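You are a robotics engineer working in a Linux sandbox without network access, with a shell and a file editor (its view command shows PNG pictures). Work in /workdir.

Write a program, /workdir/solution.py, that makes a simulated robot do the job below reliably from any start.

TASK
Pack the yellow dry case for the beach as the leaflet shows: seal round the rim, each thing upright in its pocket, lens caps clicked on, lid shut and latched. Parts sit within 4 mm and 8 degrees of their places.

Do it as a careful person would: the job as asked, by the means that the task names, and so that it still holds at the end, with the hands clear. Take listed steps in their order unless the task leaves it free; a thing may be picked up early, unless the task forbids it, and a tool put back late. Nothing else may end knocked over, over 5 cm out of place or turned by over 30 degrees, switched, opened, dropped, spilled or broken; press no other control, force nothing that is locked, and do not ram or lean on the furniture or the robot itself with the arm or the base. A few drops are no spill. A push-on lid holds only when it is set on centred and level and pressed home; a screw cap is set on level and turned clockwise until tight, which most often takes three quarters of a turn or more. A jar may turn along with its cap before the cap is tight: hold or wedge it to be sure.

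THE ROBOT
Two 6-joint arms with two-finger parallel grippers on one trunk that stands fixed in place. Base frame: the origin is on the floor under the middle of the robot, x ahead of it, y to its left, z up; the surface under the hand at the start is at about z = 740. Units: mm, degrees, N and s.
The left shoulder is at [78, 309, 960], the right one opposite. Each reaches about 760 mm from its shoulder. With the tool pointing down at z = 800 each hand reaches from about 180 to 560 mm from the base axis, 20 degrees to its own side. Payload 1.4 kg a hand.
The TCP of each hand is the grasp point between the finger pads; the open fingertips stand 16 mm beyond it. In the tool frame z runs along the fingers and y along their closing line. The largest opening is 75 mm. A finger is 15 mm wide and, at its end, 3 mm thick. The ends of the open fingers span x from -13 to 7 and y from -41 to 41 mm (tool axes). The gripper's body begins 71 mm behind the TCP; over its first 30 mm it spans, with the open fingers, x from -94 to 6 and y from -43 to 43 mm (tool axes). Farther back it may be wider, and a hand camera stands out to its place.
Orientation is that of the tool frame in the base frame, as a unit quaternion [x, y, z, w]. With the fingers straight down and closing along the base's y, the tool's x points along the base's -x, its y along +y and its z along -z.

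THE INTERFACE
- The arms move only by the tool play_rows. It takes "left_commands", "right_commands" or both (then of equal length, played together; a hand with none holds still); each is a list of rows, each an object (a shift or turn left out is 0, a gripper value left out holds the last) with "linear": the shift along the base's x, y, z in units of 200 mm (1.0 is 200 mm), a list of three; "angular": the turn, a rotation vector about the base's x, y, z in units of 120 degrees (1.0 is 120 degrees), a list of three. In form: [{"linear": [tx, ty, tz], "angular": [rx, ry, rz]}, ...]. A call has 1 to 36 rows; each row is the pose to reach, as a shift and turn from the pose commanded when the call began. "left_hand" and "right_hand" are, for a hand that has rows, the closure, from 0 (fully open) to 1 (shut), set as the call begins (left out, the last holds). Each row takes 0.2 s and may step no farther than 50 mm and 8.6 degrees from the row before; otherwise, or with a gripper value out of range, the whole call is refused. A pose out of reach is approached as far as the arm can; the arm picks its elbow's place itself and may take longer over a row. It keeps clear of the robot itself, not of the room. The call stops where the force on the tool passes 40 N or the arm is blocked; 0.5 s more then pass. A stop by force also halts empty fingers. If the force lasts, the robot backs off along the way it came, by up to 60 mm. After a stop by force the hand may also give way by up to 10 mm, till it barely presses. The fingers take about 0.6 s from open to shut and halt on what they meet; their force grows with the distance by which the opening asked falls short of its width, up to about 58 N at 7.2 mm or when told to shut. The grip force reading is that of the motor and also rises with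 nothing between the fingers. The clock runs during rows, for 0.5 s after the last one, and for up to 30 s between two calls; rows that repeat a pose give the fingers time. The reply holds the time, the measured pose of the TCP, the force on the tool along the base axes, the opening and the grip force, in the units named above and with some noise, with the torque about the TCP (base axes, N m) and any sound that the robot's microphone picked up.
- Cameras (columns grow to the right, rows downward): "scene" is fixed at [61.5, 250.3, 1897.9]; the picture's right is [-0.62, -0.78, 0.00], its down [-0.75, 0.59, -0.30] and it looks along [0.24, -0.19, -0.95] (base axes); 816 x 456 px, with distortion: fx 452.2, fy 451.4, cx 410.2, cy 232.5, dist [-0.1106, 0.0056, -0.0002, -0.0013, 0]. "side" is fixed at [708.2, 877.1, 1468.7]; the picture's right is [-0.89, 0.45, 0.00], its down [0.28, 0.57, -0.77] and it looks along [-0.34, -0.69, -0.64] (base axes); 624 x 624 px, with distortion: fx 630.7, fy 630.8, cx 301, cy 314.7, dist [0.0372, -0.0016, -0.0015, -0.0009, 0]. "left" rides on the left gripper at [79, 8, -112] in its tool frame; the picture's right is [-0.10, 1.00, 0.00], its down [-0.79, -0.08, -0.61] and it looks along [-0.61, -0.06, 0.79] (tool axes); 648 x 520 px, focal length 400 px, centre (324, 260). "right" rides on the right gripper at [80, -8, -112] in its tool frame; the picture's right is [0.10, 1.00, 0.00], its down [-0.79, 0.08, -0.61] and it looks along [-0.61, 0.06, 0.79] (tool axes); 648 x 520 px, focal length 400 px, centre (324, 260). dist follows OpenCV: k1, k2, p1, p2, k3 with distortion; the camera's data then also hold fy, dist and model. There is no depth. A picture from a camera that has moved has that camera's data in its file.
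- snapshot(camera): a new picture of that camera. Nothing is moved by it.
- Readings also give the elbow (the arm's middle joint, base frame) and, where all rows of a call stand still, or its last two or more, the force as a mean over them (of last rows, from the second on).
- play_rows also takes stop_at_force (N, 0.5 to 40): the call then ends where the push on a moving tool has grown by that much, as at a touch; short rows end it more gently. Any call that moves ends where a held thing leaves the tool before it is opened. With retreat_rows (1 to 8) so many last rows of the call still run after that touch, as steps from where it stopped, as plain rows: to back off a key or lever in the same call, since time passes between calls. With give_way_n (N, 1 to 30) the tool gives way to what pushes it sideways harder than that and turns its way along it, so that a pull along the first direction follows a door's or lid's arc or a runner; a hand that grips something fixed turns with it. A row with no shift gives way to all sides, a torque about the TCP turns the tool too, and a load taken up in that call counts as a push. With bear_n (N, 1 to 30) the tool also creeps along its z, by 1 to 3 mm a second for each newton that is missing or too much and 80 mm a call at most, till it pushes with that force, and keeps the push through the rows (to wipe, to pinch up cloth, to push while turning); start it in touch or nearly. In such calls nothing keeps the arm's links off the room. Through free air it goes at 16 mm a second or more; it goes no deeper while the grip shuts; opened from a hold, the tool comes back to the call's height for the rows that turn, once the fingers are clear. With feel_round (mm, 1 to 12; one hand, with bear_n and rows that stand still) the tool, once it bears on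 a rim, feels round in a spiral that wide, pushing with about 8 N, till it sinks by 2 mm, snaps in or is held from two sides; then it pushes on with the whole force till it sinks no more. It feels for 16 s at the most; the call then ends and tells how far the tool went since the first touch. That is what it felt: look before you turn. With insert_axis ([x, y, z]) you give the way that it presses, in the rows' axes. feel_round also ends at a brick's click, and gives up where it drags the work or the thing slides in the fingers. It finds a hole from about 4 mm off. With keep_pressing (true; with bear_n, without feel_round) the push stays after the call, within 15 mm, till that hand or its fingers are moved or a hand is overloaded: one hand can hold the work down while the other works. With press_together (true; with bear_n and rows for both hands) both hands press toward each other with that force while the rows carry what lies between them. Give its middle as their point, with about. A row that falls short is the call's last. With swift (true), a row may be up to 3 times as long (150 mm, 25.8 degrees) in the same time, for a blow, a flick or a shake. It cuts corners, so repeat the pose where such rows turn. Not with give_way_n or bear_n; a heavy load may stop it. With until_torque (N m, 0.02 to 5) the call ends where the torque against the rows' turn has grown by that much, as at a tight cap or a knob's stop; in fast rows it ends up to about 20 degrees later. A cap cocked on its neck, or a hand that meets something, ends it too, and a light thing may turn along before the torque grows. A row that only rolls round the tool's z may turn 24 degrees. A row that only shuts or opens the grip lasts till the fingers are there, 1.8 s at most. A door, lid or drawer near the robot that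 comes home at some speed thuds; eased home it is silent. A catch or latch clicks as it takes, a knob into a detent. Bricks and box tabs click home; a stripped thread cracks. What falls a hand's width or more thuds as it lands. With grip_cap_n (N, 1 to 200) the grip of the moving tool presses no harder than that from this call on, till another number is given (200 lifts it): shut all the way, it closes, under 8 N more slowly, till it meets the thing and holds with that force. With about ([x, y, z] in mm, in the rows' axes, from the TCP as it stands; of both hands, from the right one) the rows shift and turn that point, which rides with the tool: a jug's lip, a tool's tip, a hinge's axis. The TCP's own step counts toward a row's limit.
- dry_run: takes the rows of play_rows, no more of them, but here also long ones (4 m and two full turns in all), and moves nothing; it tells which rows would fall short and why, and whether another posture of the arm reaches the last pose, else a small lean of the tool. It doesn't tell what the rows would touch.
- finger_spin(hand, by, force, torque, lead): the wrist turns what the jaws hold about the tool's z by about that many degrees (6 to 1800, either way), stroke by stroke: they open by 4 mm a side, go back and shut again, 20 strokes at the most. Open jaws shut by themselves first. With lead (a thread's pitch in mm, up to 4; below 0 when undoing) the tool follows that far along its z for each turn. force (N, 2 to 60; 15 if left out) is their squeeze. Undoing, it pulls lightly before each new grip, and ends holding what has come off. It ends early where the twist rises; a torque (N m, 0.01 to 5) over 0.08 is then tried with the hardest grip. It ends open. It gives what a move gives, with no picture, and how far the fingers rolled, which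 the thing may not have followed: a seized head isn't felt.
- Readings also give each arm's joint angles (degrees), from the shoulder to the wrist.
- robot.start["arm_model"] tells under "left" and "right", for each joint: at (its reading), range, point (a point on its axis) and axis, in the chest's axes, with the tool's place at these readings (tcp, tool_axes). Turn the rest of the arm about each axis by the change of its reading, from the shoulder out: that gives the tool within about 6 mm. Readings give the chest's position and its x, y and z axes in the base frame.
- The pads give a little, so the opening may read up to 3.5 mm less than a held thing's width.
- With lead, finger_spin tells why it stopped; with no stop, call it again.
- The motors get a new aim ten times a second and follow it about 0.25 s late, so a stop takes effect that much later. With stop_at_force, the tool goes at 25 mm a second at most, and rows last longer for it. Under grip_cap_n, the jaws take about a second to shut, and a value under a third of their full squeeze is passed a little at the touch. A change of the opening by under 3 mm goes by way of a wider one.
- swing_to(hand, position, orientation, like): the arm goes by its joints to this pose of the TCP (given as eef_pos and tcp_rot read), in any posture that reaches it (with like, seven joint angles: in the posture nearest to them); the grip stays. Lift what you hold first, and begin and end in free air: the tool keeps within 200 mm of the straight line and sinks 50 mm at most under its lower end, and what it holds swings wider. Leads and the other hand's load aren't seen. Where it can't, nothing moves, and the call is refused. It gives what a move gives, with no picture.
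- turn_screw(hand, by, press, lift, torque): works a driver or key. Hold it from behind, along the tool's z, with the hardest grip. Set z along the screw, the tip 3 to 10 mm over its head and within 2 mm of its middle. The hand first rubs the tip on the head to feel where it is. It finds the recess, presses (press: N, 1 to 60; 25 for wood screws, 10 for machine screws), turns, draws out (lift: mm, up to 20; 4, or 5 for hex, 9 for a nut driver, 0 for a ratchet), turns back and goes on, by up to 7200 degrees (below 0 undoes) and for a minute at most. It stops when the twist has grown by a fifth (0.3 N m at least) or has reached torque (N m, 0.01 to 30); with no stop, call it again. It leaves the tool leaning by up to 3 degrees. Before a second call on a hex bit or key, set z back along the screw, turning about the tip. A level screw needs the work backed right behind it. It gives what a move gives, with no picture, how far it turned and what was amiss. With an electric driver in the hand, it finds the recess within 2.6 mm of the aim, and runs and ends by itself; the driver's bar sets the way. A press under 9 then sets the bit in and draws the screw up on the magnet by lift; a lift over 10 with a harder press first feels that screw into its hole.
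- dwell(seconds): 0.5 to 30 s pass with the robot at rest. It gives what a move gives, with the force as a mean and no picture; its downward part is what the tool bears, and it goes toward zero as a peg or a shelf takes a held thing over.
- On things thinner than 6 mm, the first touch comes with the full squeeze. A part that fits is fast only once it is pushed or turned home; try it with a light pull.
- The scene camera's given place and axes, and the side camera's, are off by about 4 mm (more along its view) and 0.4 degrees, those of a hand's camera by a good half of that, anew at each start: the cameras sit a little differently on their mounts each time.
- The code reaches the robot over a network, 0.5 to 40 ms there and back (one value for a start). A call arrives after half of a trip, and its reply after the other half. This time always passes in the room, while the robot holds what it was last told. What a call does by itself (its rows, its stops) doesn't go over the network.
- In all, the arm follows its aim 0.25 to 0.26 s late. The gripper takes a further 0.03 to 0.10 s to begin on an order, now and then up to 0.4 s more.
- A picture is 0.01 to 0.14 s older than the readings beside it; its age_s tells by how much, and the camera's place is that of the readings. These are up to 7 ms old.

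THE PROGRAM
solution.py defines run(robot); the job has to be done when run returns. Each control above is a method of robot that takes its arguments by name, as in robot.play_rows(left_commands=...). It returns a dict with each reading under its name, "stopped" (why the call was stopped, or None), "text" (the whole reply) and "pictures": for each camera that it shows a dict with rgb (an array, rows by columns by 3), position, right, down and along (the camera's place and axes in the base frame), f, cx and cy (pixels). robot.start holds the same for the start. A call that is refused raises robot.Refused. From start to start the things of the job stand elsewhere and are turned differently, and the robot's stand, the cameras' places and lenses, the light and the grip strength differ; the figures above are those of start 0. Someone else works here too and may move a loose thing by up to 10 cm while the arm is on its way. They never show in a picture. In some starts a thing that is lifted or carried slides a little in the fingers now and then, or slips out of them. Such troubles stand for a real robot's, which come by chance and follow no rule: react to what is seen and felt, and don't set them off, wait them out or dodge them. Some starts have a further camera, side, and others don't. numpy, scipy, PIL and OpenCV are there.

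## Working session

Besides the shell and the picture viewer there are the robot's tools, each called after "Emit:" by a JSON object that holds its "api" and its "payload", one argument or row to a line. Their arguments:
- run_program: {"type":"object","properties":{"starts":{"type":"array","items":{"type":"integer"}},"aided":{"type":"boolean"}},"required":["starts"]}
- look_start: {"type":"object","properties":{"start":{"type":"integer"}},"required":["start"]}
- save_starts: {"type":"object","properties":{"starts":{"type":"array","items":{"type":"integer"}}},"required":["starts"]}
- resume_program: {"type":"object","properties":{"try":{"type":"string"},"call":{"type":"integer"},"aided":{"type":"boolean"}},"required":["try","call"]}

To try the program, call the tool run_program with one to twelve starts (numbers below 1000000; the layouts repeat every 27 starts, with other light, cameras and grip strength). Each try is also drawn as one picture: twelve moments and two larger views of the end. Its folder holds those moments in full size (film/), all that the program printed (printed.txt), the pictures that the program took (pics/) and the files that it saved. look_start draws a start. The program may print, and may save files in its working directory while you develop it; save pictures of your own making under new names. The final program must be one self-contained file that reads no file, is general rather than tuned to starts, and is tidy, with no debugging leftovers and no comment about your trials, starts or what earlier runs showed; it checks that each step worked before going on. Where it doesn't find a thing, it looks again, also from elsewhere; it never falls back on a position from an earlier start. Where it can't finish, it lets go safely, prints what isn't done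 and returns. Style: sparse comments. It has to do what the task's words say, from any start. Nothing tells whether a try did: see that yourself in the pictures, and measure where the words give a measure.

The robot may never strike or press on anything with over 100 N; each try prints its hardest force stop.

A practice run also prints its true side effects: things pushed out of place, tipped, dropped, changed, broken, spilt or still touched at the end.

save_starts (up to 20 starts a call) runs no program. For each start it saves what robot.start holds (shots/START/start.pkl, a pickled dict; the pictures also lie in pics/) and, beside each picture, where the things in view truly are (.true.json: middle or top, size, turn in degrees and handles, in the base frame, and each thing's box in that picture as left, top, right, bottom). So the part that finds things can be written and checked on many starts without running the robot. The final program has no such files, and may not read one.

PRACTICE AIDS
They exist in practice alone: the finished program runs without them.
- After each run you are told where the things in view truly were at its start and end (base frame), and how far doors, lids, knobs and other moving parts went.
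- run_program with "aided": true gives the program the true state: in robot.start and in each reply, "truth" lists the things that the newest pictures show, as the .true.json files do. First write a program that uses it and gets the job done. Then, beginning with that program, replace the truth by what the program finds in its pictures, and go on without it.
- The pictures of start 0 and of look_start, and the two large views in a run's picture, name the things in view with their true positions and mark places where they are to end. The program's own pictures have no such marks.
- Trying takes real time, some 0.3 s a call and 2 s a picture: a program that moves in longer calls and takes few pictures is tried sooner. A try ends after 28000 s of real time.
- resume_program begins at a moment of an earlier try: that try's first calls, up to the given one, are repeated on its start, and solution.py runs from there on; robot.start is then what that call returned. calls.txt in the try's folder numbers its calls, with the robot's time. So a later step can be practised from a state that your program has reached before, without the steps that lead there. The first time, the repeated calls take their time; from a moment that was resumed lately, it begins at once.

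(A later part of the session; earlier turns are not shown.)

```bash
cd /workdir && wc -l src/*.py dev/*.py && cat src/a_geom.py src/b_shapes.py
```

```text
   142 src/a_geom.py
   138 src/b_shapes.py
   158 src/c_plan.py
   465 src/d_vision.py
   167 src/e_arm.py
   501 src/f_world.py
   287 src/g_grasp.py
   422 src/h_pack.py
   180 src/i_close.py
    34 dev/e1.py
    26 dev/e2.py
    26 dev/e3.py
     6 dev/e4.py
    12 dev/e5.py
    21 dev/e6.py
    10 dev/e7.py
    40 dev/kin0.py
    29 dev/mv0.py
    43 dev/rec.py
    12 dev/skip.py
    55 dev/vis0.py
  2774 total
"""Packs the dry case in the leaflet's order, shuts the lid and latches it.

The scene camera finds the things roughly. The hand cameras fit edge models of the
case and of each thing; the case also serves as the target that calibrates the arms.
Lengths are in mm, angles in degrees, poses are 4 x 4 matrices.
"""
import heapq
import itertools
from contextlib import suppress
from copy import copy
from functools import lru_cache

import cv2
import numpy as np
from numpy.linalg import inv, norm
from scipy.sparse.csgraph import dijkstra
from scipy.spatial import ConvexHull
from scipy.spatial.transform import Rotation

RAD = np.pi / 180
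HANDS = ("left", "right")
TABLE_Z = 740.0
HOVER = 55.0


# ---------------------------------------------------------------- geometry

def rot(axis, angle):
    """Rotation about axis 0, 1 or 2; the angle may be an array."""
    a = np.asarray(angle, float) * RAD
    i, j = (axis + 1) % 3, (axis + 2) % 3
    T = np.zeros(a.shape + (4, 4))
    T[..., axis, axis] = T[..., 3, 3] = 1
    T[..., i, i] = T[..., j, j] = np.cos(a)
    T[..., j, i], T[..., i, j] = np.sin(a), -np.sin(a)
    return T


def shift(x=0.0, y=0.0, z=0.0):
    T = np.eye(4)
    T[:3, 3] = x, y, z
    return T


def flat(x, y, yaw=0.0, z=TABLE_Z):
    return shift(x, y, z) @ rot(2, yaw)


def tool(point, yaw, tilt=0.0, roll=0.0):
    """Fingers down, the camera looking along yaw, the tips leant that way by tilt."""
    return shift(*point) @ rot(2, yaw) @ rot(0, roll) @ rot(1, 180 - tilt)


def exp6(v):
    T = shift(*v[:3])
    T[:3, :3] = cv2.Rodrigues(np.array(v[3:], float) * RAD)[0]
    return T


def log6(T):
    return np.r_[T[:3, 3], Rotation.from_matrix(T[:3, :3]).as_rotvec() / RAD]


def gap(A, B):
    """Shift and turn from A to B, in base axes."""
    return np.r_[B[:3, 3] - A[:3, 3], log6(B @ inv(A))[3:]]


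def nudged(T, v):
    N = exp6(v) @ T
    N[:3, 3] = T[:3, 3] + v[:3]
    return N


def apply(T, P):
    return np.asarray(P, float) @ T[:3, :3].T + T[:3, 3]


def yaw_of(T):
    return np.arctan2(T[1, 0], T[0, 0]) / RAD


def lean_of(T):
    return np.arccos(np.clip(T[2, 2], -1, 1)) / RAD


def wrap(angle, period=360):
    return (angle + period / 2) % period - period / 2


# ---------------------------------------------------------------- kinematics

SIGN = {"left": -1, "right": 1}
UPPER_ARM, FOREARM, WRIST_LINK, SHOULDER_OUT, ELBOW_KINK = 264.0, 252.24, 73.8, 20.0, 13.76
WRIST = np.array([-44.0, 0.0, -166.5])
JOINT_LOW = np.array([-100, -60, 14, -88, -88, -118.0])
JOINT_HIGH = np.array([100, 115, 172, 88, 88, 118.0])
STRAIGHTEST_ELBOW = 22


def shoulder(hand):
    return np.array([60.0, -300.0 * SIGN[hand], 960.0])


def links(hand, q):
    """Frames at the shoulder, elbow, forearm's end, wrist and TCP."""
    q = np.asarray(q, float)
    top = shift(*shoulder(hand)) @ rot(2, q[..., 0]) @ shift(SHOULDER_OUT) @ rot(1, q[..., 1])
    elbow = top @ shift(z=UPPER_ARM) @ rot(1, q[..., 2] - ELBOW_KINK)
    fore = elbow @ shift(z=FOREARM) @ rot(1, q[..., 3] + ELBOW_KINK)
    wrist = fore @ shift(z=WRIST_LINK)
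    return top, elbow, fore, wrist, wrist @ rot(0, -q[..., 4]) @ rot(2, q[..., 5]) @ shift(*-WRIST)


def fk(hand, q):
    return links(hand, q)[-1]


def ik(hand, T):
    """Joint angles for poses of the TCP; out of reach, the elbow comes out below its range."""
    x, z = T[..., :3, 0], T[..., :3, 2]
    w = T[..., :3, 3] + T[..., :3, :3] @ WRIST - shoulder(hand)
    az = np.arctan2(w[..., 1], w[..., 0])
    c, s = np.cos(az), np.sin(az)
    pitch = np.arctan2(z[..., 0] * c + z[..., 1] * s, z[..., 2]) % (2 * np.pi)
    side = np.arcsin(np.clip(z[..., 1] * c - z[..., 0] * s, -1, 1))
    r = np.hypot(w[..., 0], w[..., 1]) - SHOULDER_OUT - WRIST_LINK * np.sin(pitch)
    h = w[..., 2] - WRIST_LINK * np.cos(pitch)
    bend = (r * r + h * h - UPPER_ARM ** 2 - FOREARM ** 2) / (2 * UPPER_ARM * FOREARM)
    e = np.arccos(np.clip(bend, -1, 1)) - np.maximum(bend - 1, 0)
    lean = np.arctan2(r, h) - np.arctan2(FOREARM * np.sin(e), UPPER_ARM + FOREARM * np.cos(e))
    e = e + ELBOW_KINK * RAD
    x0 = np.stack([np.cos(pitch) * c, np.cos(pitch) * s, -np.sin(pitch)], -1)
    spin = np.arctan2((np.cross(x0, x) * z).sum(-1), (x0 * x).sum(-1))
    return np.stack([az, lean, e, pitch - lean - e, side, spin], -1) / RAD


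def slack(q):
    """Distance of the nearest joint from the end of its range; for the elbow, a third of the reach left in mm."""
    low = q - JOINT_LOW
    low[..., 2] *= abs(low[..., 2]) / 150
    return np.minimum(low, JOINT_HIGH - q).min(-1)


# ---------------------------------------------------------------- the things

# Colours are red, green and blue as fractions of the table's grey.
GREY, FOAM, BLACK = (1, 1, 1), (0.62, 0.63, 0.65), (0.17, 0.16, 0.15)
YELLOW, TEAL, BLUE = (1.38, 0.9, 0.14), (0.19, 0.58, 0.6), (0.44, 0.78, 1.1)
WHITE, WOOD, PAPER = (1.6, 1.57, 1.5), (1.0, 0.75, 0.5), (1.38, 1.36, 1.22)
SILVER, CHARCOAL = (0.7, 0.64, 0.6), (0.24, 0.22, 0.2)
POCKET_DARK, POCKET_FLOOR = (0.25, 0.27, 0.3), (0.45, 0.65, 0.78)


def block(a, b, z0, z1, r=0.0, at=(0, 0)):
    """Corner points of a box with half sides a and b, its edges rounded by r."""
    fan = np.array([d for d in itertools.product((0, 1), repeat=3) if any(d)]
                   + list(itertools.permutations((0, 0.414, 1)))) if r else np.ones((1, 3))
    corner = np.array([a, b, (z1 - z0) / 2]) - r + r * fan / norm(fan, axis=1)[:, None]
    return np.vstack([corner * s for s in itertools.product((-1, 1), repeat=3)]) + [*at, (z0 + z1) / 2]


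def rings(*profile, at=(0, 0)):
    a = np.arange(60) * 6 * RAD
    return np.vstack([np.c_[at[0] + r * np.cos(a), at[1] + r * np.sin(a), z + 0 * a] for r, z in profile])


UP, FRONT, BACK = (0, 0, 1), (0, -1, 0), (0, 1, 0)


class Shape:
    """Convex parts (points, colour, the side they are seen from) in painting order."""

    def __init__(self, size, parts, turn=180, is_pale=False):
        self.size = np.array(size, float)
        self.parts = [(p[0], np.array(p[1], float), p[2] if len(p) > 2 else None) for p in parts]
        self.turn, self.is_pale = turn, is_pale
        self.is_round, self.is_large = turn == 0, size[0] > 150
        self.height = self.size[2]
        self.rests = [self.resting(rot(*turn)) for turn in ((0, 0), (0, 90), (0, -90), (0, 180), (1, 90), (1, -90))]

    def resting(self, turn):
        """Its pose when it is turned so, with its middle over the origin."""
        return shift(z=abs(turn[2, :3]) @ self.size / 2) @ turn @ shift(z=-self.height / 2)

    def tumbles(self, step):
        """Its poses when it is tipped over by multiples of the step, without those that look alike."""
        angles = range(0, 1 if self.is_large else 360 if self.turn == 360 else 181, step)
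        return [self.resting(rot(axis, angle)) for axis in (0, 1) for angle in angles
                if not axis or (angle % 180 and not self.is_round)]


def cap_shape(r, colour):
    return Shape((2 * r, 2 * r, 13), [
        (rings((r - 0.2, 0), (r - 0.2, 11.4), (r - 1.6, 13)), BLACK),
        (rings((r - 4.9, 13)), colour, UP), (rings((r - 7.3, 13)), BLACK, UP)], 0)


def battery_shape():
    body, colour = block(9, 17.8, 0, 52, 2), (0.4, 0.66, 0.9)
    top = body[body[:, 2] > 51.1]
    bands = [(np.vstack([block(0, 17.2, 40.5, 50, at=(9 * s, 0)), top[top[:, 0] * s > 0]]), colour, (s, 0, 0))
             for s in (-1, 1)]
    return Shape((18, 36, 52), [(body, (0.42, 0.42, 0.43)), *bands, (top, colour, UP)])


SEAL_BARS = ([(3, 88.5, (x, 0)) for x in (-132.9, 132.9)] + [(131.5, 3, (0, y)) for y in (-89.8, 89.8)]
             + [(11.5, 8.5, (x, 0)) for x in (-145, 145)])

SHAPES = {
    "seal": Shape((314, 186, 12), [(block(a, b, 0.2, 11.8, 1, at), TEAL) for a, b, at in SEAL_BARS]),
    "wide lens": Shape((55, 55, 54), [
        (rings((27.2, 0), (27.7, 1), (27.7, 7.2)), CHARCOAL), (rings((27.7, 7.2), (27.7, 26.6)), SILVER),
        (rings((27.7, 26.6), (27.7, 41.2)), CHARCOAL), (rings((27.7, 41.2), (27.7, 43), (24.7, 46.5)), SILVER),
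        (rings((22.6, 46.5), (22.6, 52.8)), SILVER), (rings((22.6, 52.8)), BLACK, UP)], 0, True),
    "macro lens": Shape((47, 47, 62), [(rings((23.1, 0), (23.6, 1), (23.6, 53.7), (21, 55)), CHARCOAL),
                                       (rings((18.9, 55), (18.9, 61.3)), CHARCOAL)], 0),
    "large cap": cap_shape(27.5, WHITE),
    "small cap": cap_shape(23.5, BLUE),
    "power bank": Shape((94, 21, 58), [(block(46.8, 10.35, 0.2, 57.6, 3.6), (1.2, 0.55, 0.27))]),
    "phone": Shape((132, 9, 66), [(block(65.8, 4.45, 0.1, 65.7, 2.7), (0.4, 0.58, 0.63)),
                                  (block(63, 0, 2.5, 63.2, at=(0, -4.6)), (0.22, 0.17, 0.12), FRONT)], 360),
    "battery": battery_shape(),
    "canister": Shape((24, 24, 46), [(rings((11.5, 0), (12, 0.6), (12, 45.2), (11.5, 45.8)), (1.0, 0.95, 0.88)),
                                     (rings((11.7, 45.6)), WHITE, UP)], 0, True),
    "card reader": Shape((13, 26, 46), [(block(6.45, 12.85, 0.1, 45.9, 3), (0.92, 0.31, 0.32))]),
    "card": Shape((24, 2.2, 32), [(block(11.8, 1.1, 0, 32.2, 0.5), (0.3, 0.38, 0.66)),
                                  (block(9.8, 0, 2.2, 8, at=(0, 1)), (0.8, 0.65, 0.45), BACK),
                                  (block(10, 0, 9, 30, at=(0, -1)), (0.9, 0.85, 0.8), FRONT)], 360),
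    "stand": Shape((160, 90, 18), [
        (block(80, 45, 0, 18, 2), WOOD), (block(65, 4, 18, 69, at=(0, 25)), (0.28, 0.28, 0.25)),
        (block(65, 4, 69, 71, at=(0, 25)), (0.4, 0.58, 0.63))], 360),
}
EMPTY_STAND = Shape((160, 90, 18), [SHAPES["stand"].parts[0], (block(67, 5.6, 18, 18, at=(0, 25)), (0.45, 0.32, 0.2))], 360)

# Half sides of the patch that has marks on the top of these things and none underneath.
TOP_MARKS = {"power bank": (15, 5), "canister": (7.2, 7.2), "card reader": (3.4, 8)}

LIP, LIP_OUTER, BODY = (125, 82), (129, 86), (137, 94)
LIP_Z, FOAM_Z, LEDGE_Z, FLOOR_Z = 51.2, 36.0, 35.8, 12.0
HINGE, LID_TOP, LID_OPEN, LID_UPRIGHT = (0, 101, 48), 90, 122, 88
LATCH_X, LATCH_Y, LATCH_Z, LATCH_OPEN = 68, -100.5, 22, 65
STAND_FLOOR_Z, CAP_DEPTH = 6, 7
STAND_SLOTS = [("phone", 0, 25), ("card", -40, -25), ("card", 40, -25)]

# In the leaflet's order: what goes where in the case, and the height of its foot.
PLACES = [("seal", 0, 0, LEDGE_Z), ("wide lens", -84, 39, FLOOR_Z), ("macro lens", -84, -41, FLOOR_Z),
          ("large cap", -84, 39, FLOOR_Z + 47), ("small cap", -84, -41, FLOOR_Z + 55),
          ("power bank", 16, 11, FLOOR_Z), ("phone", 38, 55, FLOOR_Z),
          ("battery", -27, -44, FLOOR_Z), ("battery", 2, -44, FLOOR_Z), ("battery", 31, -44, FLOOR_Z),
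          ("canister", 98, 11, FLOOR_Z), ("card reader", 62, -44, FLOOR_Z),
          ("card", 98, -24, 23.0), ("card", 98, -56, 23.0)]
POCKETS = [place for place in PLACES[1:] if "cap" not in place[0]]
DEPTHS = {name: CAP_DEPTH if "cap" in name else 2 if name == "seal" else FOAM_Z - z for name, _, _, z in PLACES}


def lid_frame(angle):
    return shift(*HINGE) @ rot(0, -angle) @ inv(shift(*HINGE))


def latch_frame(side, angle):
    return shift(side * LATCH_X, LATCH_Y, LATCH_Z) @ rot(0, angle)


LID = Shape((270, 184, 9), [
    (block(22, 9.5, 48, 56, at=(0, -101)), YELLOW),
    *[(block(15, 4, 48, 54, at=(side * LATCH_X, -96)), YELLOW) for side in (-1, 1)],
    *[(block(a - 0.5, b - 0.5, 48, 57, at=at), YELLOW) for a, b, at in SEAL_BARS[:4]]])
CASE = Shape((274, 188, LIP_Z), [
    *[(apply(lid_frame(LID_OPEN), points), YELLOW) for points, _, _ in LID.parts],
    *[(apply(latch_frame(side, LATCH_OPEN), block(15, 2, 0, 54, at=(0, -5))), BLACK) for side in (-1, 1)],
    (block(*BODY, 6, LEDGE_Z), YELLOW), (block(*LIP_OUTER, LEDGE_Z, LIP_Z), YELLOW),
    (block(LIP[0] - 2, LIP[1] - 2, 44, 44), (0.48, 0.5, 0.54))], 360)
LEAFLET_LEAN = rot(0, -30)
LEAFLET_PRINT = [(-72, 285, 128, 8), (-152, 112, 20, 16), (-51, 128, 47, 29), (42, 128, 38, 31), (143, 128, 40, 31),
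                 *[(x, z, a, b) for x in (-152, -51, 51, 152) for z, a, b in ((45, 40, 28), (203, 20, 16))]]
LEAFLET = Shape((424, 150, 0), [
    (apply(LEAFLET_LEAN, block(212, 0, 0, 298)), PAPER),
    *[(apply(LEAFLET_LEAN, block(a, 0, z - b, z + b, at=(x, 0))), (0.68, 0.63, 0.54))
      for x, z, a, b in LEAFLET_PRINT]], 360)
```

```bash
cd /workdir && cat src/c_plan.py src/d_vision.py
```

```text
# ---------------------------------------------------------------- clearance

# Sections of a finger: z, the x of its slanted edge, its thickness.
FINGER = np.array([(16, -5, 2.7), (-12, -30, 7.5), (-37, -53, 18), (-45, -68, 21), (-50, -92, 22), (-66, -92, 22)])
FINGER_STEPS = [[np.interp(-z, -FINGER[:, 0], column) for column in FINGER.T]
                for z in (16, 10, 3, -5, -14, -23, -32, -41, -50, -64)]


def finger_points():
    points = []
    for z, edge, thick in FINGER_STEPS:
        for x in np.linspace(edge, 6, int((6 - edge) / (9 if z > -20 else 18)) + 2):
            points.append((x, thick, z, 0))
            if -60 < z < 0:
                points.append((x, 0, z, 0))
    return np.array(points, float)


FINGER_BALLS = finger_points()
BODY_BALLS = np.array([(x, y, -76, 13) for x in (-82, -57, -31, -6) for y in (-36, -12, 12, 36)]
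                      + [(-44, 0, z, 27) for z in (-105, -135, -165)] + [(-76, 0, -98, 18)]
                      + [(x, 0, -119, 9) for x in (0, 20, 40, 60)] + [(88, y, -121, 21) for y in (-8, 8)], float)


def hand_balls(opening):
    finger = FINGER_BALLS + [0, opening / 2, 0, 0]
    return np.vstack([finger, finger * [1, -1, 1, 1], BODY_BALLS])


def arm_balls(hand, q, opening):
    """Balls (x, y, z, radius) that cover the arm, for each row of joint angles."""
    top, elbow, fore, wrist, tcp = links(hand, np.atleast_2d(q))
    groups = ((tcp, hand_balls(opening)),
              (wrist, np.array([(-45, 0, 0, 36), (-65, 0, 0, 38.0)])),
              (fore, np.array([(0, 0, 0, 45.0)])),
              (elbow, np.array([(0, 0, z, 45.0) for z in (0, 50, 100, 150, 200)])),
              (top, np.array([(0, 0, z, 38.0) for z in (0, 50, 100, 150, 200)])))
    return np.concatenate([moved_balls(T, B) for T, B in groups], 1)


def moved_balls(T, B):
    out = np.empty((len(T), len(B), 4))
    out[..., :3] = B[:, :3] @ T[:, :3, :3].transpose(0, 2, 1) + T[:, None, :3, 3]
    out[..., 3] = B[:, 3]
    return out


class Solid:
    """A box, or a cylinder about its z, between two corners in the frame T."""

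    def __init__(self, T, low, high, is_round=False, margin=0.0):
        low, high = np.array(low, float), np.array(high, float)
        self.T = T @ shift(*(low + high) / 2)
        self.half, self.is_round, self.margin = (high - low) / 2, is_round, margin

    def distance(self, P):
        d = abs((P - self.T[:3, 3]) @ self.T[:3, :3])
        if self.is_round:
            d[..., 0], d[..., 1] = np.hypot(d[..., 0], d[..., 1]), 0
        d -= self.half
        inside = np.minimum(np.maximum(np.maximum(d[..., 0], d[..., 1]), d[..., 2]), 0)
        d = np.maximum(d, 0)
        return np.sqrt(np.einsum("...i,...i", d, d)) + inside - self.margin


def clearance(balls, solids, enough=25.0):
    """Least distance between each set of balls and the solids, capped at enough."""
    least = np.full(len(balls), enough)
    if not len(balls):
        return least
    low = (balls[..., :3] - balls[..., 3:]).min(1) - enough
    high = (balls[..., :3] + balls[..., 3:]).max(1) + enough
    for solid in solids:
        extent = abs(solid.T[:3, :3]) @ solid.half + solid.margin
        near = ((solid.T[:3, 3] + extent > low) & (solid.T[:3, 3] - extent < high)).all(1)
        if near.any():
            B = balls[near]
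            least[near] = np.minimum(least[near], (solid.distance(B[..., :3]) - B[..., 3]).min(1))
    return least


def arm_clearance(hand, q, opening, solids, load=None, enough=25.0):
    """Clearance of the arm, and of the balls that it carries, from the solids and from itself."""
    q = np.atleast_2d(q)
    balls = arm_balls(hand, q, opening)
    camera, upper = balls[:, -14, None], balls[:, -5:]
    own = (norm(camera[..., :3] - upper[..., :3], axis=2) - camera[..., 3] - upper[..., 3]).min(1)
    if load is not None:
        balls = np.concatenate([moved_balls(fk(hand, q), load), balls], 1)
    column = Solid(shift(*shoulder(hand)), (-55, -55, -110), (55, 55, 45), True)
    return np.minimum.reduce([clearance(balls, solids, enough), clearance(balls[:, :-10], [column], enough), own])


def hand_solids(T, width=None):
    """Given the width that it holds, the fingers are followed closely, with room to let go."""
    solids = [Solid(T, (-75, -30, -190), (-15, 30, -80), margin=8), Solid(T, (-95, -62, -110), (8, 62, -50), margin=6),
              Solid(T, (-20, -25, -140), (108, 25, -100), margin=8)]
    if width is None:
        return solids + [Solid(T, (-45, -52, -50), (8, 52, 16), margin=8)]
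    for (tip, _, _), (root, edge, thick) in zip(FINGER_STEPS, FINGER_STEPS[1:-1]):
        for y in (width / 2, -width / 2 - 4 - thick):
            solids.append(Solid(T, (edge, y, root), (6, y + 4 + thick, tip)))
    return solids


def arm_solids(hand, q, width=None):
    top, elbow, fore, wrist, tcp = links(hand, q)
    return [Solid(top, (-40, -40, -60), (40, 40, 300), margin=8), Solid(elbow, (-50, -40, -45), (50, 40, 295), margin=8),
            Solid(wrist, (-95, -38, -75), (30, 38, 35), margin=8), *hand_solids(tcp, width)]


def joint_steps(hand, a, b, length, turn=7.0):
    """Joint angles from a to b, so dense that the TCP moves at most so far between two."""
    T = fk(hand, np.linspace(a, b, 9))
    steps = np.array([gap(A, B) for A, B in zip(T, T[1:])])
    n = 8.4 * max(norm(steps[:, :3], axis=1).max() / length, norm(steps[:, 3:], axis=1).max() / turn)
    return np.linspace(a, b, int(max(n, abs(b - a).max() / 10)) + 2)


def route(hand, start, goal, free):
    """Corners of a clear way in joint space, from a lazily checked road map; free(q) gives clearances."""
    ends = np.array([start, goal])
    end_room, end_place = free(ends), fk(hand, ends)[:, :3, 3]

    def clear(q):
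        away = norm(fk(hand, q)[:, None, :3, 3] - end_place, axis=2)
        return free(q) >= np.minimum(14, (end_room - 2 + 0.06 * away).min(1))

    if clear(joint_steps(hand, start, goal, 10, 4)).all():
        return ends
    rng = np.random.default_rng(0)
    for count, wide in ((80, 1.0), (250, 2.0)):
        nodes = start + rng.uniform(-0.25, 1.25, (count, 1)).clip(0, 1) * (goal - start)
        change = (rng.normal(size=(count, 6)) * [6, 8, 12, 10, 6, 14] - [0, 14, 0, 0, 0, 0])
        change *= wide * rng.uniform(0.15, 1.3, (count, 1))
        change[:, 3] -= 0.7 * (change[:, 1] + change[:, 2])
        nodes = np.clip(nodes + change, JOINT_LOW + [4, 4, 12, 4, 4, 4], JOINT_HIGH - 4)
        nodes = np.vstack([ends, nodes[clear(nodes)]])
        cost = norm((nodes[:, None] - nodes) * [2, 2, 1.5, 1, 1, 0.6], axis=2) + 5
        checked = set()
        while len(checked) < 3 * count:
            before = dijkstra(cost, indices=1, return_predecessors=True)[1]
            if before[0] < 0:
                break
            way = [0]
            while way[-1] != 1:
                way.append(before[way[-1]])
            for a, b in zip(way, way[1:]):
                if (a, b) not in checked:
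                    checked.add((a, b))
                    if not clear(joint_steps(hand, nodes[a], nodes[b], 10, 4)).all():
                        cost[a, b] = cost[b, a] = 0
                        break
            else:
                return nodes[way]
    return None


# ---------------------------------------------------------------- seeing

def nominal_mount(hand):
    s = SIGN[hand]
    T = shift(79.53, -7.8 * s, -111.87 - 0.44 * s)
    axes = [[0.0974 * s, -0.787, -0.6092], [0.9952, 0.077 * s, 0.0597 * s], [0, -0.6121, 0.7908]]
    T[:3, :3] = Rotation.from_matrix(axes).as_matrix()
    return T


def camera_pose(picture):
    T = shift(*picture["position"])
    T[:3, :3] = Rotation.from_matrix(np.array([picture[k] for k in ("right", "down", "along")]).T).as_matrix()
    return T


TONES = np.array([[1 / 3, 1 / 3, 1 / 3], [1.6, -1.6, 0], [0, -1.6, 1.6]], np.float32)


def finger_planes(opening, grow):
    pieces = []
    for side in (-1, 1):
        for pair in zip(FINGER, FINGER[1:]):
            points = [(x, side * (opening / 2 + y), z) for z, edge, t in pair for x in (edge, 6) for y in (0, t)]
            pieces.append(ConvexHull(points).equations - [0, 0, 0, grow])
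    return pieces + [ConvexHull(block(52, 26 + opening / 2, -75, -52, at=(-44, 0))).equations,
                     ConvexHull(block(52, 45, -120, -62, at=(-44, 0))).equations]


def solid_planes(solid, grow=2.0):
    a = np.arange(0, 360, 30 if solid.is_round else 90) * RAD
    normals = np.vstack([np.c_[np.cos(a), np.sin(a), 0 * a], [(0, 0, 1), (0, 0, -1)]])
    reach = norm(normals * solid.half, axis=1) + grow
    return np.c_[normals, -reach] @ inv(solid.T)


def hidden(points, eye, bodies):
    """Which points lie behind one of the convex bodies, each given by its planes."""
    out = np.zeros(len(points), bool)
    for planes in bodies:
        rate = planes[:, :3] @ (points - eye).T
        t = -(planes @ np.r_[eye, 1])[:, None] / np.where(abs(rate) < 1e-9, 1e-9, rate)
        out |= np.where(rate < -1e-9, t, 0).max(0) < np.where(rate < -1e-9, 1, np.minimum(t, 1)).min(0)
    return out


class View:
    """A picture, balanced on the table's grey, with the camera's pose as best known."""

    def __init__(self, picture, T, mount=None, opening=0.0):
        self.picture, self.T, self.mount = picture, T, mount
        rgb = picture["rgb"].astype(np.float32)
        self.size = np.array(rgb.shape[1::-1])
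        self.fingers = [] if mount is None else [planes @ mount for planes in finger_planes(opening, 1.5)]
        self.image = rgb / self.grey(rgb, opening)
        self.tones = self.image @ TONES.T - np.float32([1, 0, 0])
        self.slopes = {}

    def grey(self, rgb, opening):
        if self.mount is None:
            x, y = np.mgrid[330:800:12, -400:650:12].reshape(2, -1)
            seed = pixels = self.sample(rgb, self.project(np.c_[x, y, TABLE_Z + 0 * x]))
        else:
            spots = [(6, s * (opening / 2 + 4), z) for s in (-1, 1) for z in range(-45, -15)]
            seed = self.sample(rgb, self.project(apply(self.T @ inv(self.mount), spots)))
            pixels = rgb[:260:4, ::4].reshape(-1, 3)
        grey = np.median(seed, 0) + 1
        for width in (0.12, 0.07, 0.05):
            tint = np.log((pixels + 1) / grey)
            off = abs(tint - tint.mean(1)[:, None]).max(1)
            neutral = pixels[off <= max(width, np.percentile(off, 10))]
            level = neutral.sum(1)
            grey = np.median(neutral[level >= np.percentile(level, 35)], 0) + 1
        return grey

    @staticmethod
    def sample(image, uv, method=cv2.INTER_LINEAR):
        grid = uv.astype(np.float32).reshape(len(uv), -1, 2)
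        out = cv2.remap(image, grid, None, method, borderMode=cv2.BORDER_REPLICATE)
        return out.reshape(uv.shape[:-1] + image.shape[2:])

    @property
    def eye(self):
        return self.T[:3, 3]

    def project(self, points):
        p = self.picture
        P = (np.asarray(points, float) - self.eye) @ self.T[:3, :3]
        depth = np.maximum(P[..., 2], 5)
        x, y = P[..., 0] / depth, P[..., 1] / depth
        if "dist" in p:
            k1, k2, p1, p2, k3 = p["dist"]
            r = np.minimum(x * x + y * y, 2.5)
            d = 1 + r * (k1 + r * (k2 + r * k3))
            x, y = x * d + 2 * p1 * x * y + p2 * (r + 2 * x * x), y * d + p1 * (r + 2 * y * y) + 2 * p2 * x * y
        return np.stack([x * p["f"] + p["cx"], y * p.get("fy", p["f"]) + p["cy"]], -1) - 0.5

    def sees(self, points, solids=()):
        uv = self.project(points)
        seen = ((uv > 4) & (uv < self.size - 5)).all(1)
        back = inv(self.T)
        bodies = [planes @ back for planes in self.fingers] + [solid_planes(s) for s in solids]
        seen[seen] = ~hidden(points[seen], self.eye, bodies)
        return seen

    def slope(self, blur):
        if blur not in self.slopes:
            soft = cv2.GaussianBlur(self.tones, (0, 0), blur)
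            self.slopes[blur] = [cv2.Sobel(soft, -1, *order, scale=0.31 * blur) for order in ((1, 0), (0, 1))]
        return self.slopes[blur]


def table_front(view, solids):
    """An x just short of where the floor's colour gives way to the table's grey."""
    x, y = np.mgrid[140:480:5, -420:760:10]
    points = np.dstack([x, y, TABLE_Z + 0 * x]).reshape(-1, 3)
    tones = View.sample(cv2.blur(view.tones, (3, 3)), view.project(points))
    is_grey = (abs(tones[:, 1] - tones[:, 2]) < 0.16 * (1 + tones[:, 0])) & (abs(tones[:, 0]) < 0.45)
    votes = np.where(is_grey, 1, -1) * view.sees(points, solids)
    return x[np.cumsum(votes.reshape(x.shape).sum(1)).argmin(), 0] - 15


def facing_parts(shape, T, eye):
    local_eye = apply(inv(T), eye)
    return [(apply(T, points), colour) for points, colour, side in shape.parts
            if side is None or (local_eye - points[0]) @ side > 0]


def search(view, shape, centre, radius, turns, grain, solids=(), z=TABLE_Z, ground=GREY):
    """Matches the painted shape against the picture, laid flat; gives (score, pose), best first."""
    level = z + 0.8 * abs(turns[0][2, :3]) @ shape.size
    eye = view.eye

    def laid(points):
        return (eye[:2] + (points - eye)[:, :2] * ((eye[2] - level) / (eye[2] - points[:, 2:])) - centre) / grain

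    drawings = [[(laid(points), colour) for points, colour in facing_parts(shape, shift(*centre, z) @ turn, eye)]
                for turn in turns]
    every = np.vstack([points for drawing in drawings for points, _ in drawing])
    low, high = np.floor(every.min(0)).astype(int) - 5, np.ceil(every.max(0)).astype(int) + 6
    if (high - low).max() > 400:
        return []
    n = int(radius / grain) + 1
    x, y = np.meshgrid(np.arange(low[0] - n, high[0] + n), np.arange(low[1] - n, high[1] + n))
    grid = np.dstack([x * grain + centre[0], y * grain + centre[1], level + 0 * x])
    sparse = grid[::2, ::2]
    seen = view.sees(sparse.reshape(-1, 3), solids).reshape(sparse.shape[:2]).astype(np.float32)
    seen = cv2.resize(seen, x.shape[::-1], interpolation=cv2.INTER_NEAREST)
    base = TONES @ ground - [1, 0, 0]
    picture = (view.sample(view.tones, view.project(grid)) - base.astype(np.float32)) * seen[..., None]
    picture = cv2.GaussianBlur(picture, (0, 0), 0.7)
    power, light = (picture ** 2).sum(2), picture[..., 0].copy()

    def match(a, b):
        return cv2.matchTemplate(a, b, cv2.TM_CCORR)

    scores = []
    for drawing in drawings:
        canvas = np.zeros((*(3 * (high - low))[::-1], 4), np.float32)
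        for points, colour in drawing:
            hull = cv2.convexHull(np.round(((points - low) * 3 + 1) * 8).astype(np.int32))
            cv2.fillConvexPoly(canvas, hull, [*(TONES @ (colour - ground)).tolist(), 1.0], shift=3)
        canvas = cv2.resize(canvas, tuple(high - low), interpolation=cv2.INTER_AREA)
        window = cv2.dilate((canvas[..., 3] > 0).astype(np.float32), np.ones((7, 7)))
        model = cv2.GaussianBlur(canvas[..., :3].copy(), (0, 0), 1.0)
        model[..., 0] -= model[..., 0].sum() / window.sum() * 0.7
        model *= window[..., None]
        own = (model ** 2).sum(2)
< truncated lines 329-331 >
...del) - 0.7 * mean * model[..., 0].sum()
        spread = match(power, window) - 0.91 * mean ** 2 * window.sum()
        scores.append(2 * common / (spread + 0.75 * shown + 0.25 * own.sum()))
    best, which = np.max(scores, 0), np.argmax(scores, 0)
    peaks = np.argwhere((best >= cv2.dilate(best, np.ones((7, 7)))) & (best > 0.25))
    found = [(float(best[i, j]), shift(centre[0] + (j - n) * grain, centre[1] + (i - n) * grain, z) @ turns[which[i, j]])
             for i, j in peaks]
    return sorted(found, key=lambda f: -f[0])[:6]


def turns_for(shape, grain, rest=np.eye(4)):
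    step = np.clip(4.5 * grain / shape.size.max() / RAD, 3, 20)
    turn = shape.turn if abs(rest[2, 2]) > 0.99 else 360
    return rot(2, np.linspace(0, turn, int(turn / step) + 1, endpoint=False)) @ rest


def sweep(view, shape, low, high, cell, turns, grain, solids):
    """Searches a rectangle of the table, cell by cell, as perspective changes the shape's look."""
    low, span = np.array(low, float), np.subtract(high, low)
    count = np.ceil(span / cell).astype(int)
    found = [f for index in np.ndindex(*count)
             for f in search(view, shape, low + (np.array(index) + 0.5) * span / count, (span / count).max() / 2 + grain,
                             turns, grain, solids)]
    kept = []
    for score, T in sorted(found, key=lambda f: -f[0]):
        if (T[:2, 3] > low).all() and (T[:2, 3] < high).all() and all(norm(T[:2, 3] - K[:2, 3]) > 22 for _, K in kept):
            kept.append((score, T))
    return kept


# An edge sample is a row of: point, tangent, outward direction, change of colour going outward.
# A change of zero stands for any change.

def outline(view, shape, T, ground=GREY, spacing=4.0):
    """Edge samples, in the shape's frame, along the visible borders of its painted parts."""
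    hulls = []
    for points, colour in facing_parts(shape, T, view.eye):
        uv = view.project(points)
        order = cv2.convexHull(uv.astype(np.float32), returnPoints=False)[:, 0]
        step = np.roll(uv[order], -1, 0) - uv[order]
        length = norm(step, axis=1) + 1e-9
        hulls.append((points[order], uv[order], step[:, ::-1] * [1, -1] / length[:, None], length, colour))
    rows = [np.zeros((0, 12))]
    for k, (points, uv, normal, length, colour) in enumerate(hulls):
        if len(points) < 3:
            continue
        ends = np.cumsum(length)
        along = np.arange(spacing / 2, ends[-1], max(spacing, ends[-1] / 250))
        i = np.searchsorted(ends, along)
        tangent = np.roll(points, -1, 0)[i] - points[i]
        P = points[i] + tangent * (1 - (ends[i] - along) / length[i])[:, None]
        spot = view.project(P)
        beyond, keep = np.tile(np.array(ground, float), (len(P), 1)), np.ones(len(P), bool)
        for j, (_, other, other_normal, _, other_colour) in enumerate(hulls):
            probe = spot + normal[i] * np.reshape([1.5] if j < k else [-1.5, 0.5], (-1, 1, 1))
            inside = ((probe @ other_normal.T - (other * other_normal).sum(1)) < 0).all(2).any(0)
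            if j < k:
                beyond[inside] = other_colour
            elif j > k:
                keep &= ~inside
        keep &= abs(beyond - colour).max(1) > 0.01
        outward = normal[i] @ view.T[:3, :2].T
        tangent /= norm(tangent, axis=1)[:, None] + 1e-9
        rows.append(np.c_[apply(inv(T), P), tangent @ T[:3, :3], outward @ T[:3, :3], beyond - colour][keep])
    return np.vstack(rows)


def rectangle_edges(at, half, z, change, spacing=3.0, corner=1.5):
    rows = []
    for axis, side in itertools.product((0, 1), (-1, 1)):
        out, along = side * np.eye(3)[axis], np.eye(3)[1 - axis]
        span = max(half[1 - axis] - corner, 0)
        rows += [[*(np.r_[at, z] + out * half[axis] + along * t), *along, *out, *change]
                 for t in np.linspace(-span, span, int(2 * span / spacing) + 1)]
    return np.array(rows)


def circle_edges(at, r, z, change, spacing=3.0):
    return np.array([[at[0] + r * np.cos(a), at[1] + r * np.sin(a), z, -np.sin(a), np.cos(a), 0,
                      np.cos(a), np.sin(a), 0, *change] for a in np.arange(0, 2 * np.pi, spacing / r)])


def pocket_edges(name, x, y, z, change):
    shape = SHAPES[name]
    half = shape.size[:2] / 2 + (0.87, 0.57 if name == "card" else 0.87)
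    if shape.is_round:
        return circle_edges((x, y), half[0], z, change)
    return rectangle_edges((x, y), half, z, change, *((1.2, 0.9) if name == "card" else ()))


def facing(eye, E):
    """How far outside of each edge the eye is, against its height above it."""
    return ((eye - E[:, :3]) * E[:, 6:9]).sum(1) / (eye[2] - E[:, 2])


def case_edges(eye, filled):
    """Edge samples of the open case as seen from a point in its frame."""
    def crossing(E, z):
        return E[:, :2] + (eye - E[:, :3])[:, :2] * ((z - E[:, 2:3]) / (eye[2] - E[:, 2:3]))

    def over_lip(E):
        return (abs(crossing(E, LIP_Z)) < np.subtract(LIP, 2)).all(1)

    def plain(E):
        return (E[:, 7] < 0.5) & (abs(abs(E[:, 0]) - LATCH_X) > 32)

    rows, sealed = [], PLACES[0] in filled
    for place in POCKETS:
        if place not in filled:
            name, x, y, floor = place
            E = pocket_edges(name, x, y, FOAM_Z, np.subtract(FOAM, POCKET_DARK) * [1.1, 0.95, 0.85])
            rows.append(E[over_lip(E)])
            E = pocket_edges(name, x, y, floor + 0.5, np.subtract(POCKET_DARK, POCKET_FLOOR))[::2]
            off = (crossing(E, FOAM_Z) - (x, y)) / np.maximum(SHAPES[name].size[:2] / 2 - 2, 1e-3)
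            rows.append(E[over_lip(E) & (norm(off, 2 if SHAPES[name].is_round else np.inf, axis=1) < 1)])
    E = rectangle_edges((0, 0), LIP, LIP_Z, np.subtract(YELLOW, FOAM), 5, 10)
    rows.append(E[facing(eye, E) > 0.03])
    E = rectangle_edges((0, 0), LIP, FOAM_Z, np.subtract(YELLOW, FOAM), 5, 10)
    rows.append(E[(facing(eye, E) < -0.2) & over_lip(E)])
    E = rectangle_edges((0, 0), BODY, 7.1, np.subtract(FOAM, YELLOW), 7, 16)
    rows.append(E[(facing(eye, E) > 0.1) & plain(E) & ((abs(E[:, 1]) > 45) | (not sealed))])
    if sealed:
        E = rectangle_edges((0, 0), np.subtract(LIP_OUTER, 0.3), LIP_Z, np.subtract(TEAL, YELLOW), 5, 12)
        rows.append(E[facing(eye, E) < -0.05])
    else:
        E = rectangle_edges((0, 0), BODY, LEDGE_Z - 1.2, np.subtract(GREY, YELLOW), 7, 16)
        rows.append(E[(facing(eye, E) < -0.03) & (facing(eye, E) > -0.45) & plain(E)])
    return np.vstack(rows)


def shut_case_edges(eye):
    """The same for the shut case, whose clear lid pales what lies under it."""
    pale = np.subtract(GREY, YELLOW)
    E = rectangle_edges((0, 0), (135, 92), 57, 0.3 * pale, 5, 12)
    rows = [E[facing(eye, E) < 0]]
    for z, side in ((56, -1), (48, 1)):
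        E = rectangle_edges((0, -103), (22, 7.6), z, pale, 1.2, 2.5)
        rows.append(E[(side * facing(eye, E) > 0) & (E[:, 7] < 0.5)])
    for z, side in ((48, -1), (LEDGE_Z, 1)):
        E = rectangle_edges((0, 0), (136, 93), z, side * np.subtract(YELLOW, TEAL), 5, 12)
        rows.append(E[(facing(eye, E) > 0.25) & (abs(E[:, 0]) > 95) & (abs(E[:, 1]) > 25)])
    for name, x, y, z in PLACES:
        if "cap" in name:
            rows += [circle_edges((x, y), SHAPES[name].size[0] / 2 - inset, z + 13, np.full(3, change), 8)
                     for inset, change in ((4.9, -0.3), (7.3, 0.3))]
    return np.vstack(rows)


class Sight:
    """Edge samples as one view shows them, and how they move with the pose's free terms."""

    def __init__(self, view, edges, T, pivot, basis):
        self.view = view
        P = apply(T, edges[:, :3])
        self.uv = view.project(P)
        tangent, outward = (view.project(P + 0.1 * edges[:, k:k + 3] @ T[:3, :3].T) - self.uv for k in (3, 6))
        self.tangent = tangent / (norm(tangent, axis=1)[:, None] + 1e-12)
        self.normal = self.tangent[:, ::-1] * [1, -1]
        self.normal *= np.where((self.normal * outward).sum(1) < 0, -1, 1)[:, None]
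        change = edges[:, 9:] @ TONES.T
        self.is_any = ~change.any(1)
        self.contrast = np.where(self.is_any, 0.15, norm(change, axis=1))
        self.change = (change / self.contrast[:, None]).astype(np.float32)
        self.flow = np.stack([view.project(apply(pivot @ exp6(b * 1e-3) @ inv(pivot), P)) - self.uv
                              for b in basis], -1) * 1e3
        self.rate = (self.flow * self.normal[..., None]).sum(1)

    def strength(self, slopes, pick=slice(None)):
        """The part of the slopes of colour that goes the expected way."""
        either = np.sqrt(np.einsum("...i,...i", slopes, slopes))
        return np.where(self.is_any[pick, None], either, (slopes @ self.change[pick, :, None])[..., 0])

    def support(self, trials, blur):
        """How well the picture's slopes agree with the edges, for each trial step."""
        pick = slice(None, None, len(self.uv) // 110 + 1)
        uv = self.uv[pick, None] + (self.flow[pick] @ trials.T).transpose(0, 2, 1)
        gx, gy = (View.sample(g, uv, cv2.INTER_NEAREST) for g in self.view.slope(blur))
        nx, ny = self.normal[pick].T[..., None, None].astype(np.float32)
        across, along = self.strength(gx * nx + gy * ny, pick), self.strength(gx * ny - gy * nx, pick)
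        faint = np.where(self.is_any[pick, None], 0.005, 0.02)
        return (across * abs(across) / (across ** 2 + along ** 2 + faint)).clip(-0.2).sum(0)

    def measure(self, reach):
        """Offset of the likeliest edge along each normal, and its weight."""
        k = np.arange(-reach - 1.5, reach + 1.51, 0.5)
        line = self.uv[:, None] + k[:, None] * self.normal[:, None]
        profile = sum(View.sample(self.view.tones, line + a * self.tangent[:, None], cv2.INTER_CUBIC)
                      for a in (-1.2, 0, 1.2)) / 3
        slope = self.strength(profile[:, 4:] - profile[:, :-4])
        before, at, after, k = slope[:, :-2], slope[:, 1:-1], slope[:, 2:], k[3:-3]
        peak = np.maximum(at, 0) * (at > before) * (at >= after)
        best = np.arange(len(peak)), (np.sqrt(peak) * np.exp(-0.5 * (k / reach) ** 2)).argmax(1)
        fine = np.clip((before - after)[best] / ((before - 2 * at + after)[best] - 1e-6), -1, 1) / 4
        return k[best[1]] + fine, np.clip(peak[best] / (0.05 + 0.18 * self.contrast) - 0.15, 0, 1)


class Fit:
    """Fits a pose to edges in one or more views.

    Each source is (view, frame, edges); the model stands at frame @ T, and edges(view, frame @ T)
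    gives its visible samples. T may shift and turn in the pivot's frame with the given spreads.
    """

    def __init__(self, sources, T, spread, pivot=None):
        self.sources, self.start, self.pivot = sources, T, T if pivot is None else pivot
        self.basis = np.diag(np.array(spread, float))
        self.T, self.quality, self.count, self.step, self.information = T, 0.0, 0, np.zeros(6), np.eye(6)
        sights = self.sights(self.step)
        if sum(len(s.uv) for s in sights) < 12:
            return
        results = [self.polish(step) for step in self.explore(sights)]
        _, self.quality, self.count, self.step, self.information = max(results, key=lambda r: r[0])
        self.T = self.pose(self.step)

    def pose(self, step):
        return self.pivot @ exp6(step @ self.basis) @ inv(self.pivot) @ self.start

    @property
    def covariance(self):
        return self.basis @ inv(self.information) @ self.basis

    def sights(self, step):
        T = self.pose(step)
        pivot = T @ inv(self.start) @ self.pivot
        seen = [(view, edges(view, frame @ T), frame) for view, frame, edges in self.sources]
        return [Sight(view, E, frame @ T, frame @ pivot, self.basis) for view, E, frame in seen if len(E)]

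    def explore(self, sights):
        """Random search from coarse to fine; gives up to three different promising steps."""
        rng = np.random.default_rng(0)
        rate = np.vstack([s.rate for s in sights])
        metric = rate.T @ rate / len(rate)
        reach = np.sqrt(np.trace(metric))
        trials = np.vstack([np.zeros(6), rng.normal(size=(4000 if reach > 8 else 1200, 6)) * 1.15])
        for blur in (6.0, 4.0, 2.5, 2.5, 1.5, 1.5):
            if blur > max(reach / 2.5, 1.5):
                continue
            score = sum(s.support(trials, blur) for s in sights) - 0.25 * (trials ** 2).sum(1)
            elite = []
            for step in trials[np.argsort(-score)[:150]]:
                if len(elite) < 8 and all((step - e) @ metric @ (step - e) > blur ** 2 for e in elite):
                    elite.append(step)
            scatter = np.linalg.cholesky(inv(metric / (0.45 * blur) ** 2 + 2 * np.eye(6)))
            trials = np.vstack([elite, np.repeat(elite, 150, 0) + rng.normal(size=(150 * len(elite), 6)) @ scatter.T])
        return elite[:3]

    def polish(self, step):
        result = (-np.inf, 0.0, 0, step, np.eye(6))
        for reach in (6, 4, 3):
            sights = self.sights(step)
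            if not sights:
                break
            rate = np.vstack([s.rate for s in sights])
            offset, weight = np.hstack([s.measure(reach) for s in sights])
            move = np.zeros(6)
            for scale in (0.6, 0.45, 0.3, 0.3):
                w = 0.7 * weight / (1 + ((offset - rate @ move) / (scale * reach)) ** 2) ** 2
                information = rate.T @ (rate * w[:, None]) + np.eye(6)
                move = np.linalg.solve(information, rate.T @ (w * offset) - step)
            step = step + move
            agree = weight * np.exp(-0.5 * (offset - rate @ move) ** 2)
            result = (agree.sum() - 0.3 * len(agree) - 0.4 * step @ step, agree.sum() / max(len(agree), 20),
                      len(agree), step, information)
        return result


def shape_source(view, shape, solids=(), frame=None, ground=GREY):
    """With no ground given, any change of colour counts as an edge."""
    def edges(view, T):
        E = outline(view, shape, T, ground or GREY)
        if ground is None or shape.is_pale:
            E[:, 9:] = 0
        return E[view.sees(apply(T, E[:, :3]), solids)]
    return view, np.eye(4) if frame is None else frame, edges


def case_source(view, filled=(), solids=(), is_shut=False):
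    def edges(view, T):
        eye = apply(inv(T), view.eye)
        E = shut_case_edges(eye) if is_shut else case_edges(eye, filled)
        return E[view.sees(apply(T, E[:, :3]), solids)]
    return view, np.eye(4), edges


def finger_source(view, opening):
    border = np.array([(-44.7, 1.8, -28.4), (-12.7, -0.1, 7.8), (-2.7, 0.2, 17.3),
                       (5.6, 2.8, 15.4), (5.9, 7.5, -11.8), (6, 17.9, -37)]) + (0.8, opening / 2, 0)
    rows = []
    for side, (k, count) in itertools.product((-1, 1), ((0, 16), (1, 9), (3, 14), (4, 20))):
        a, b = border[k:k + 2] * (1, side, 1)
        rows += [[*(a + (b - a) * t), *(b - a) / norm(b - a), 0, side * np.sign(k - 2), 0, 0.6, 0.6, 0.6]
                 for t in np.linspace(0.1, 0.9, count)]
    return view, view.T @ inv(view.mount), lambda *_: np.array(rows)
```

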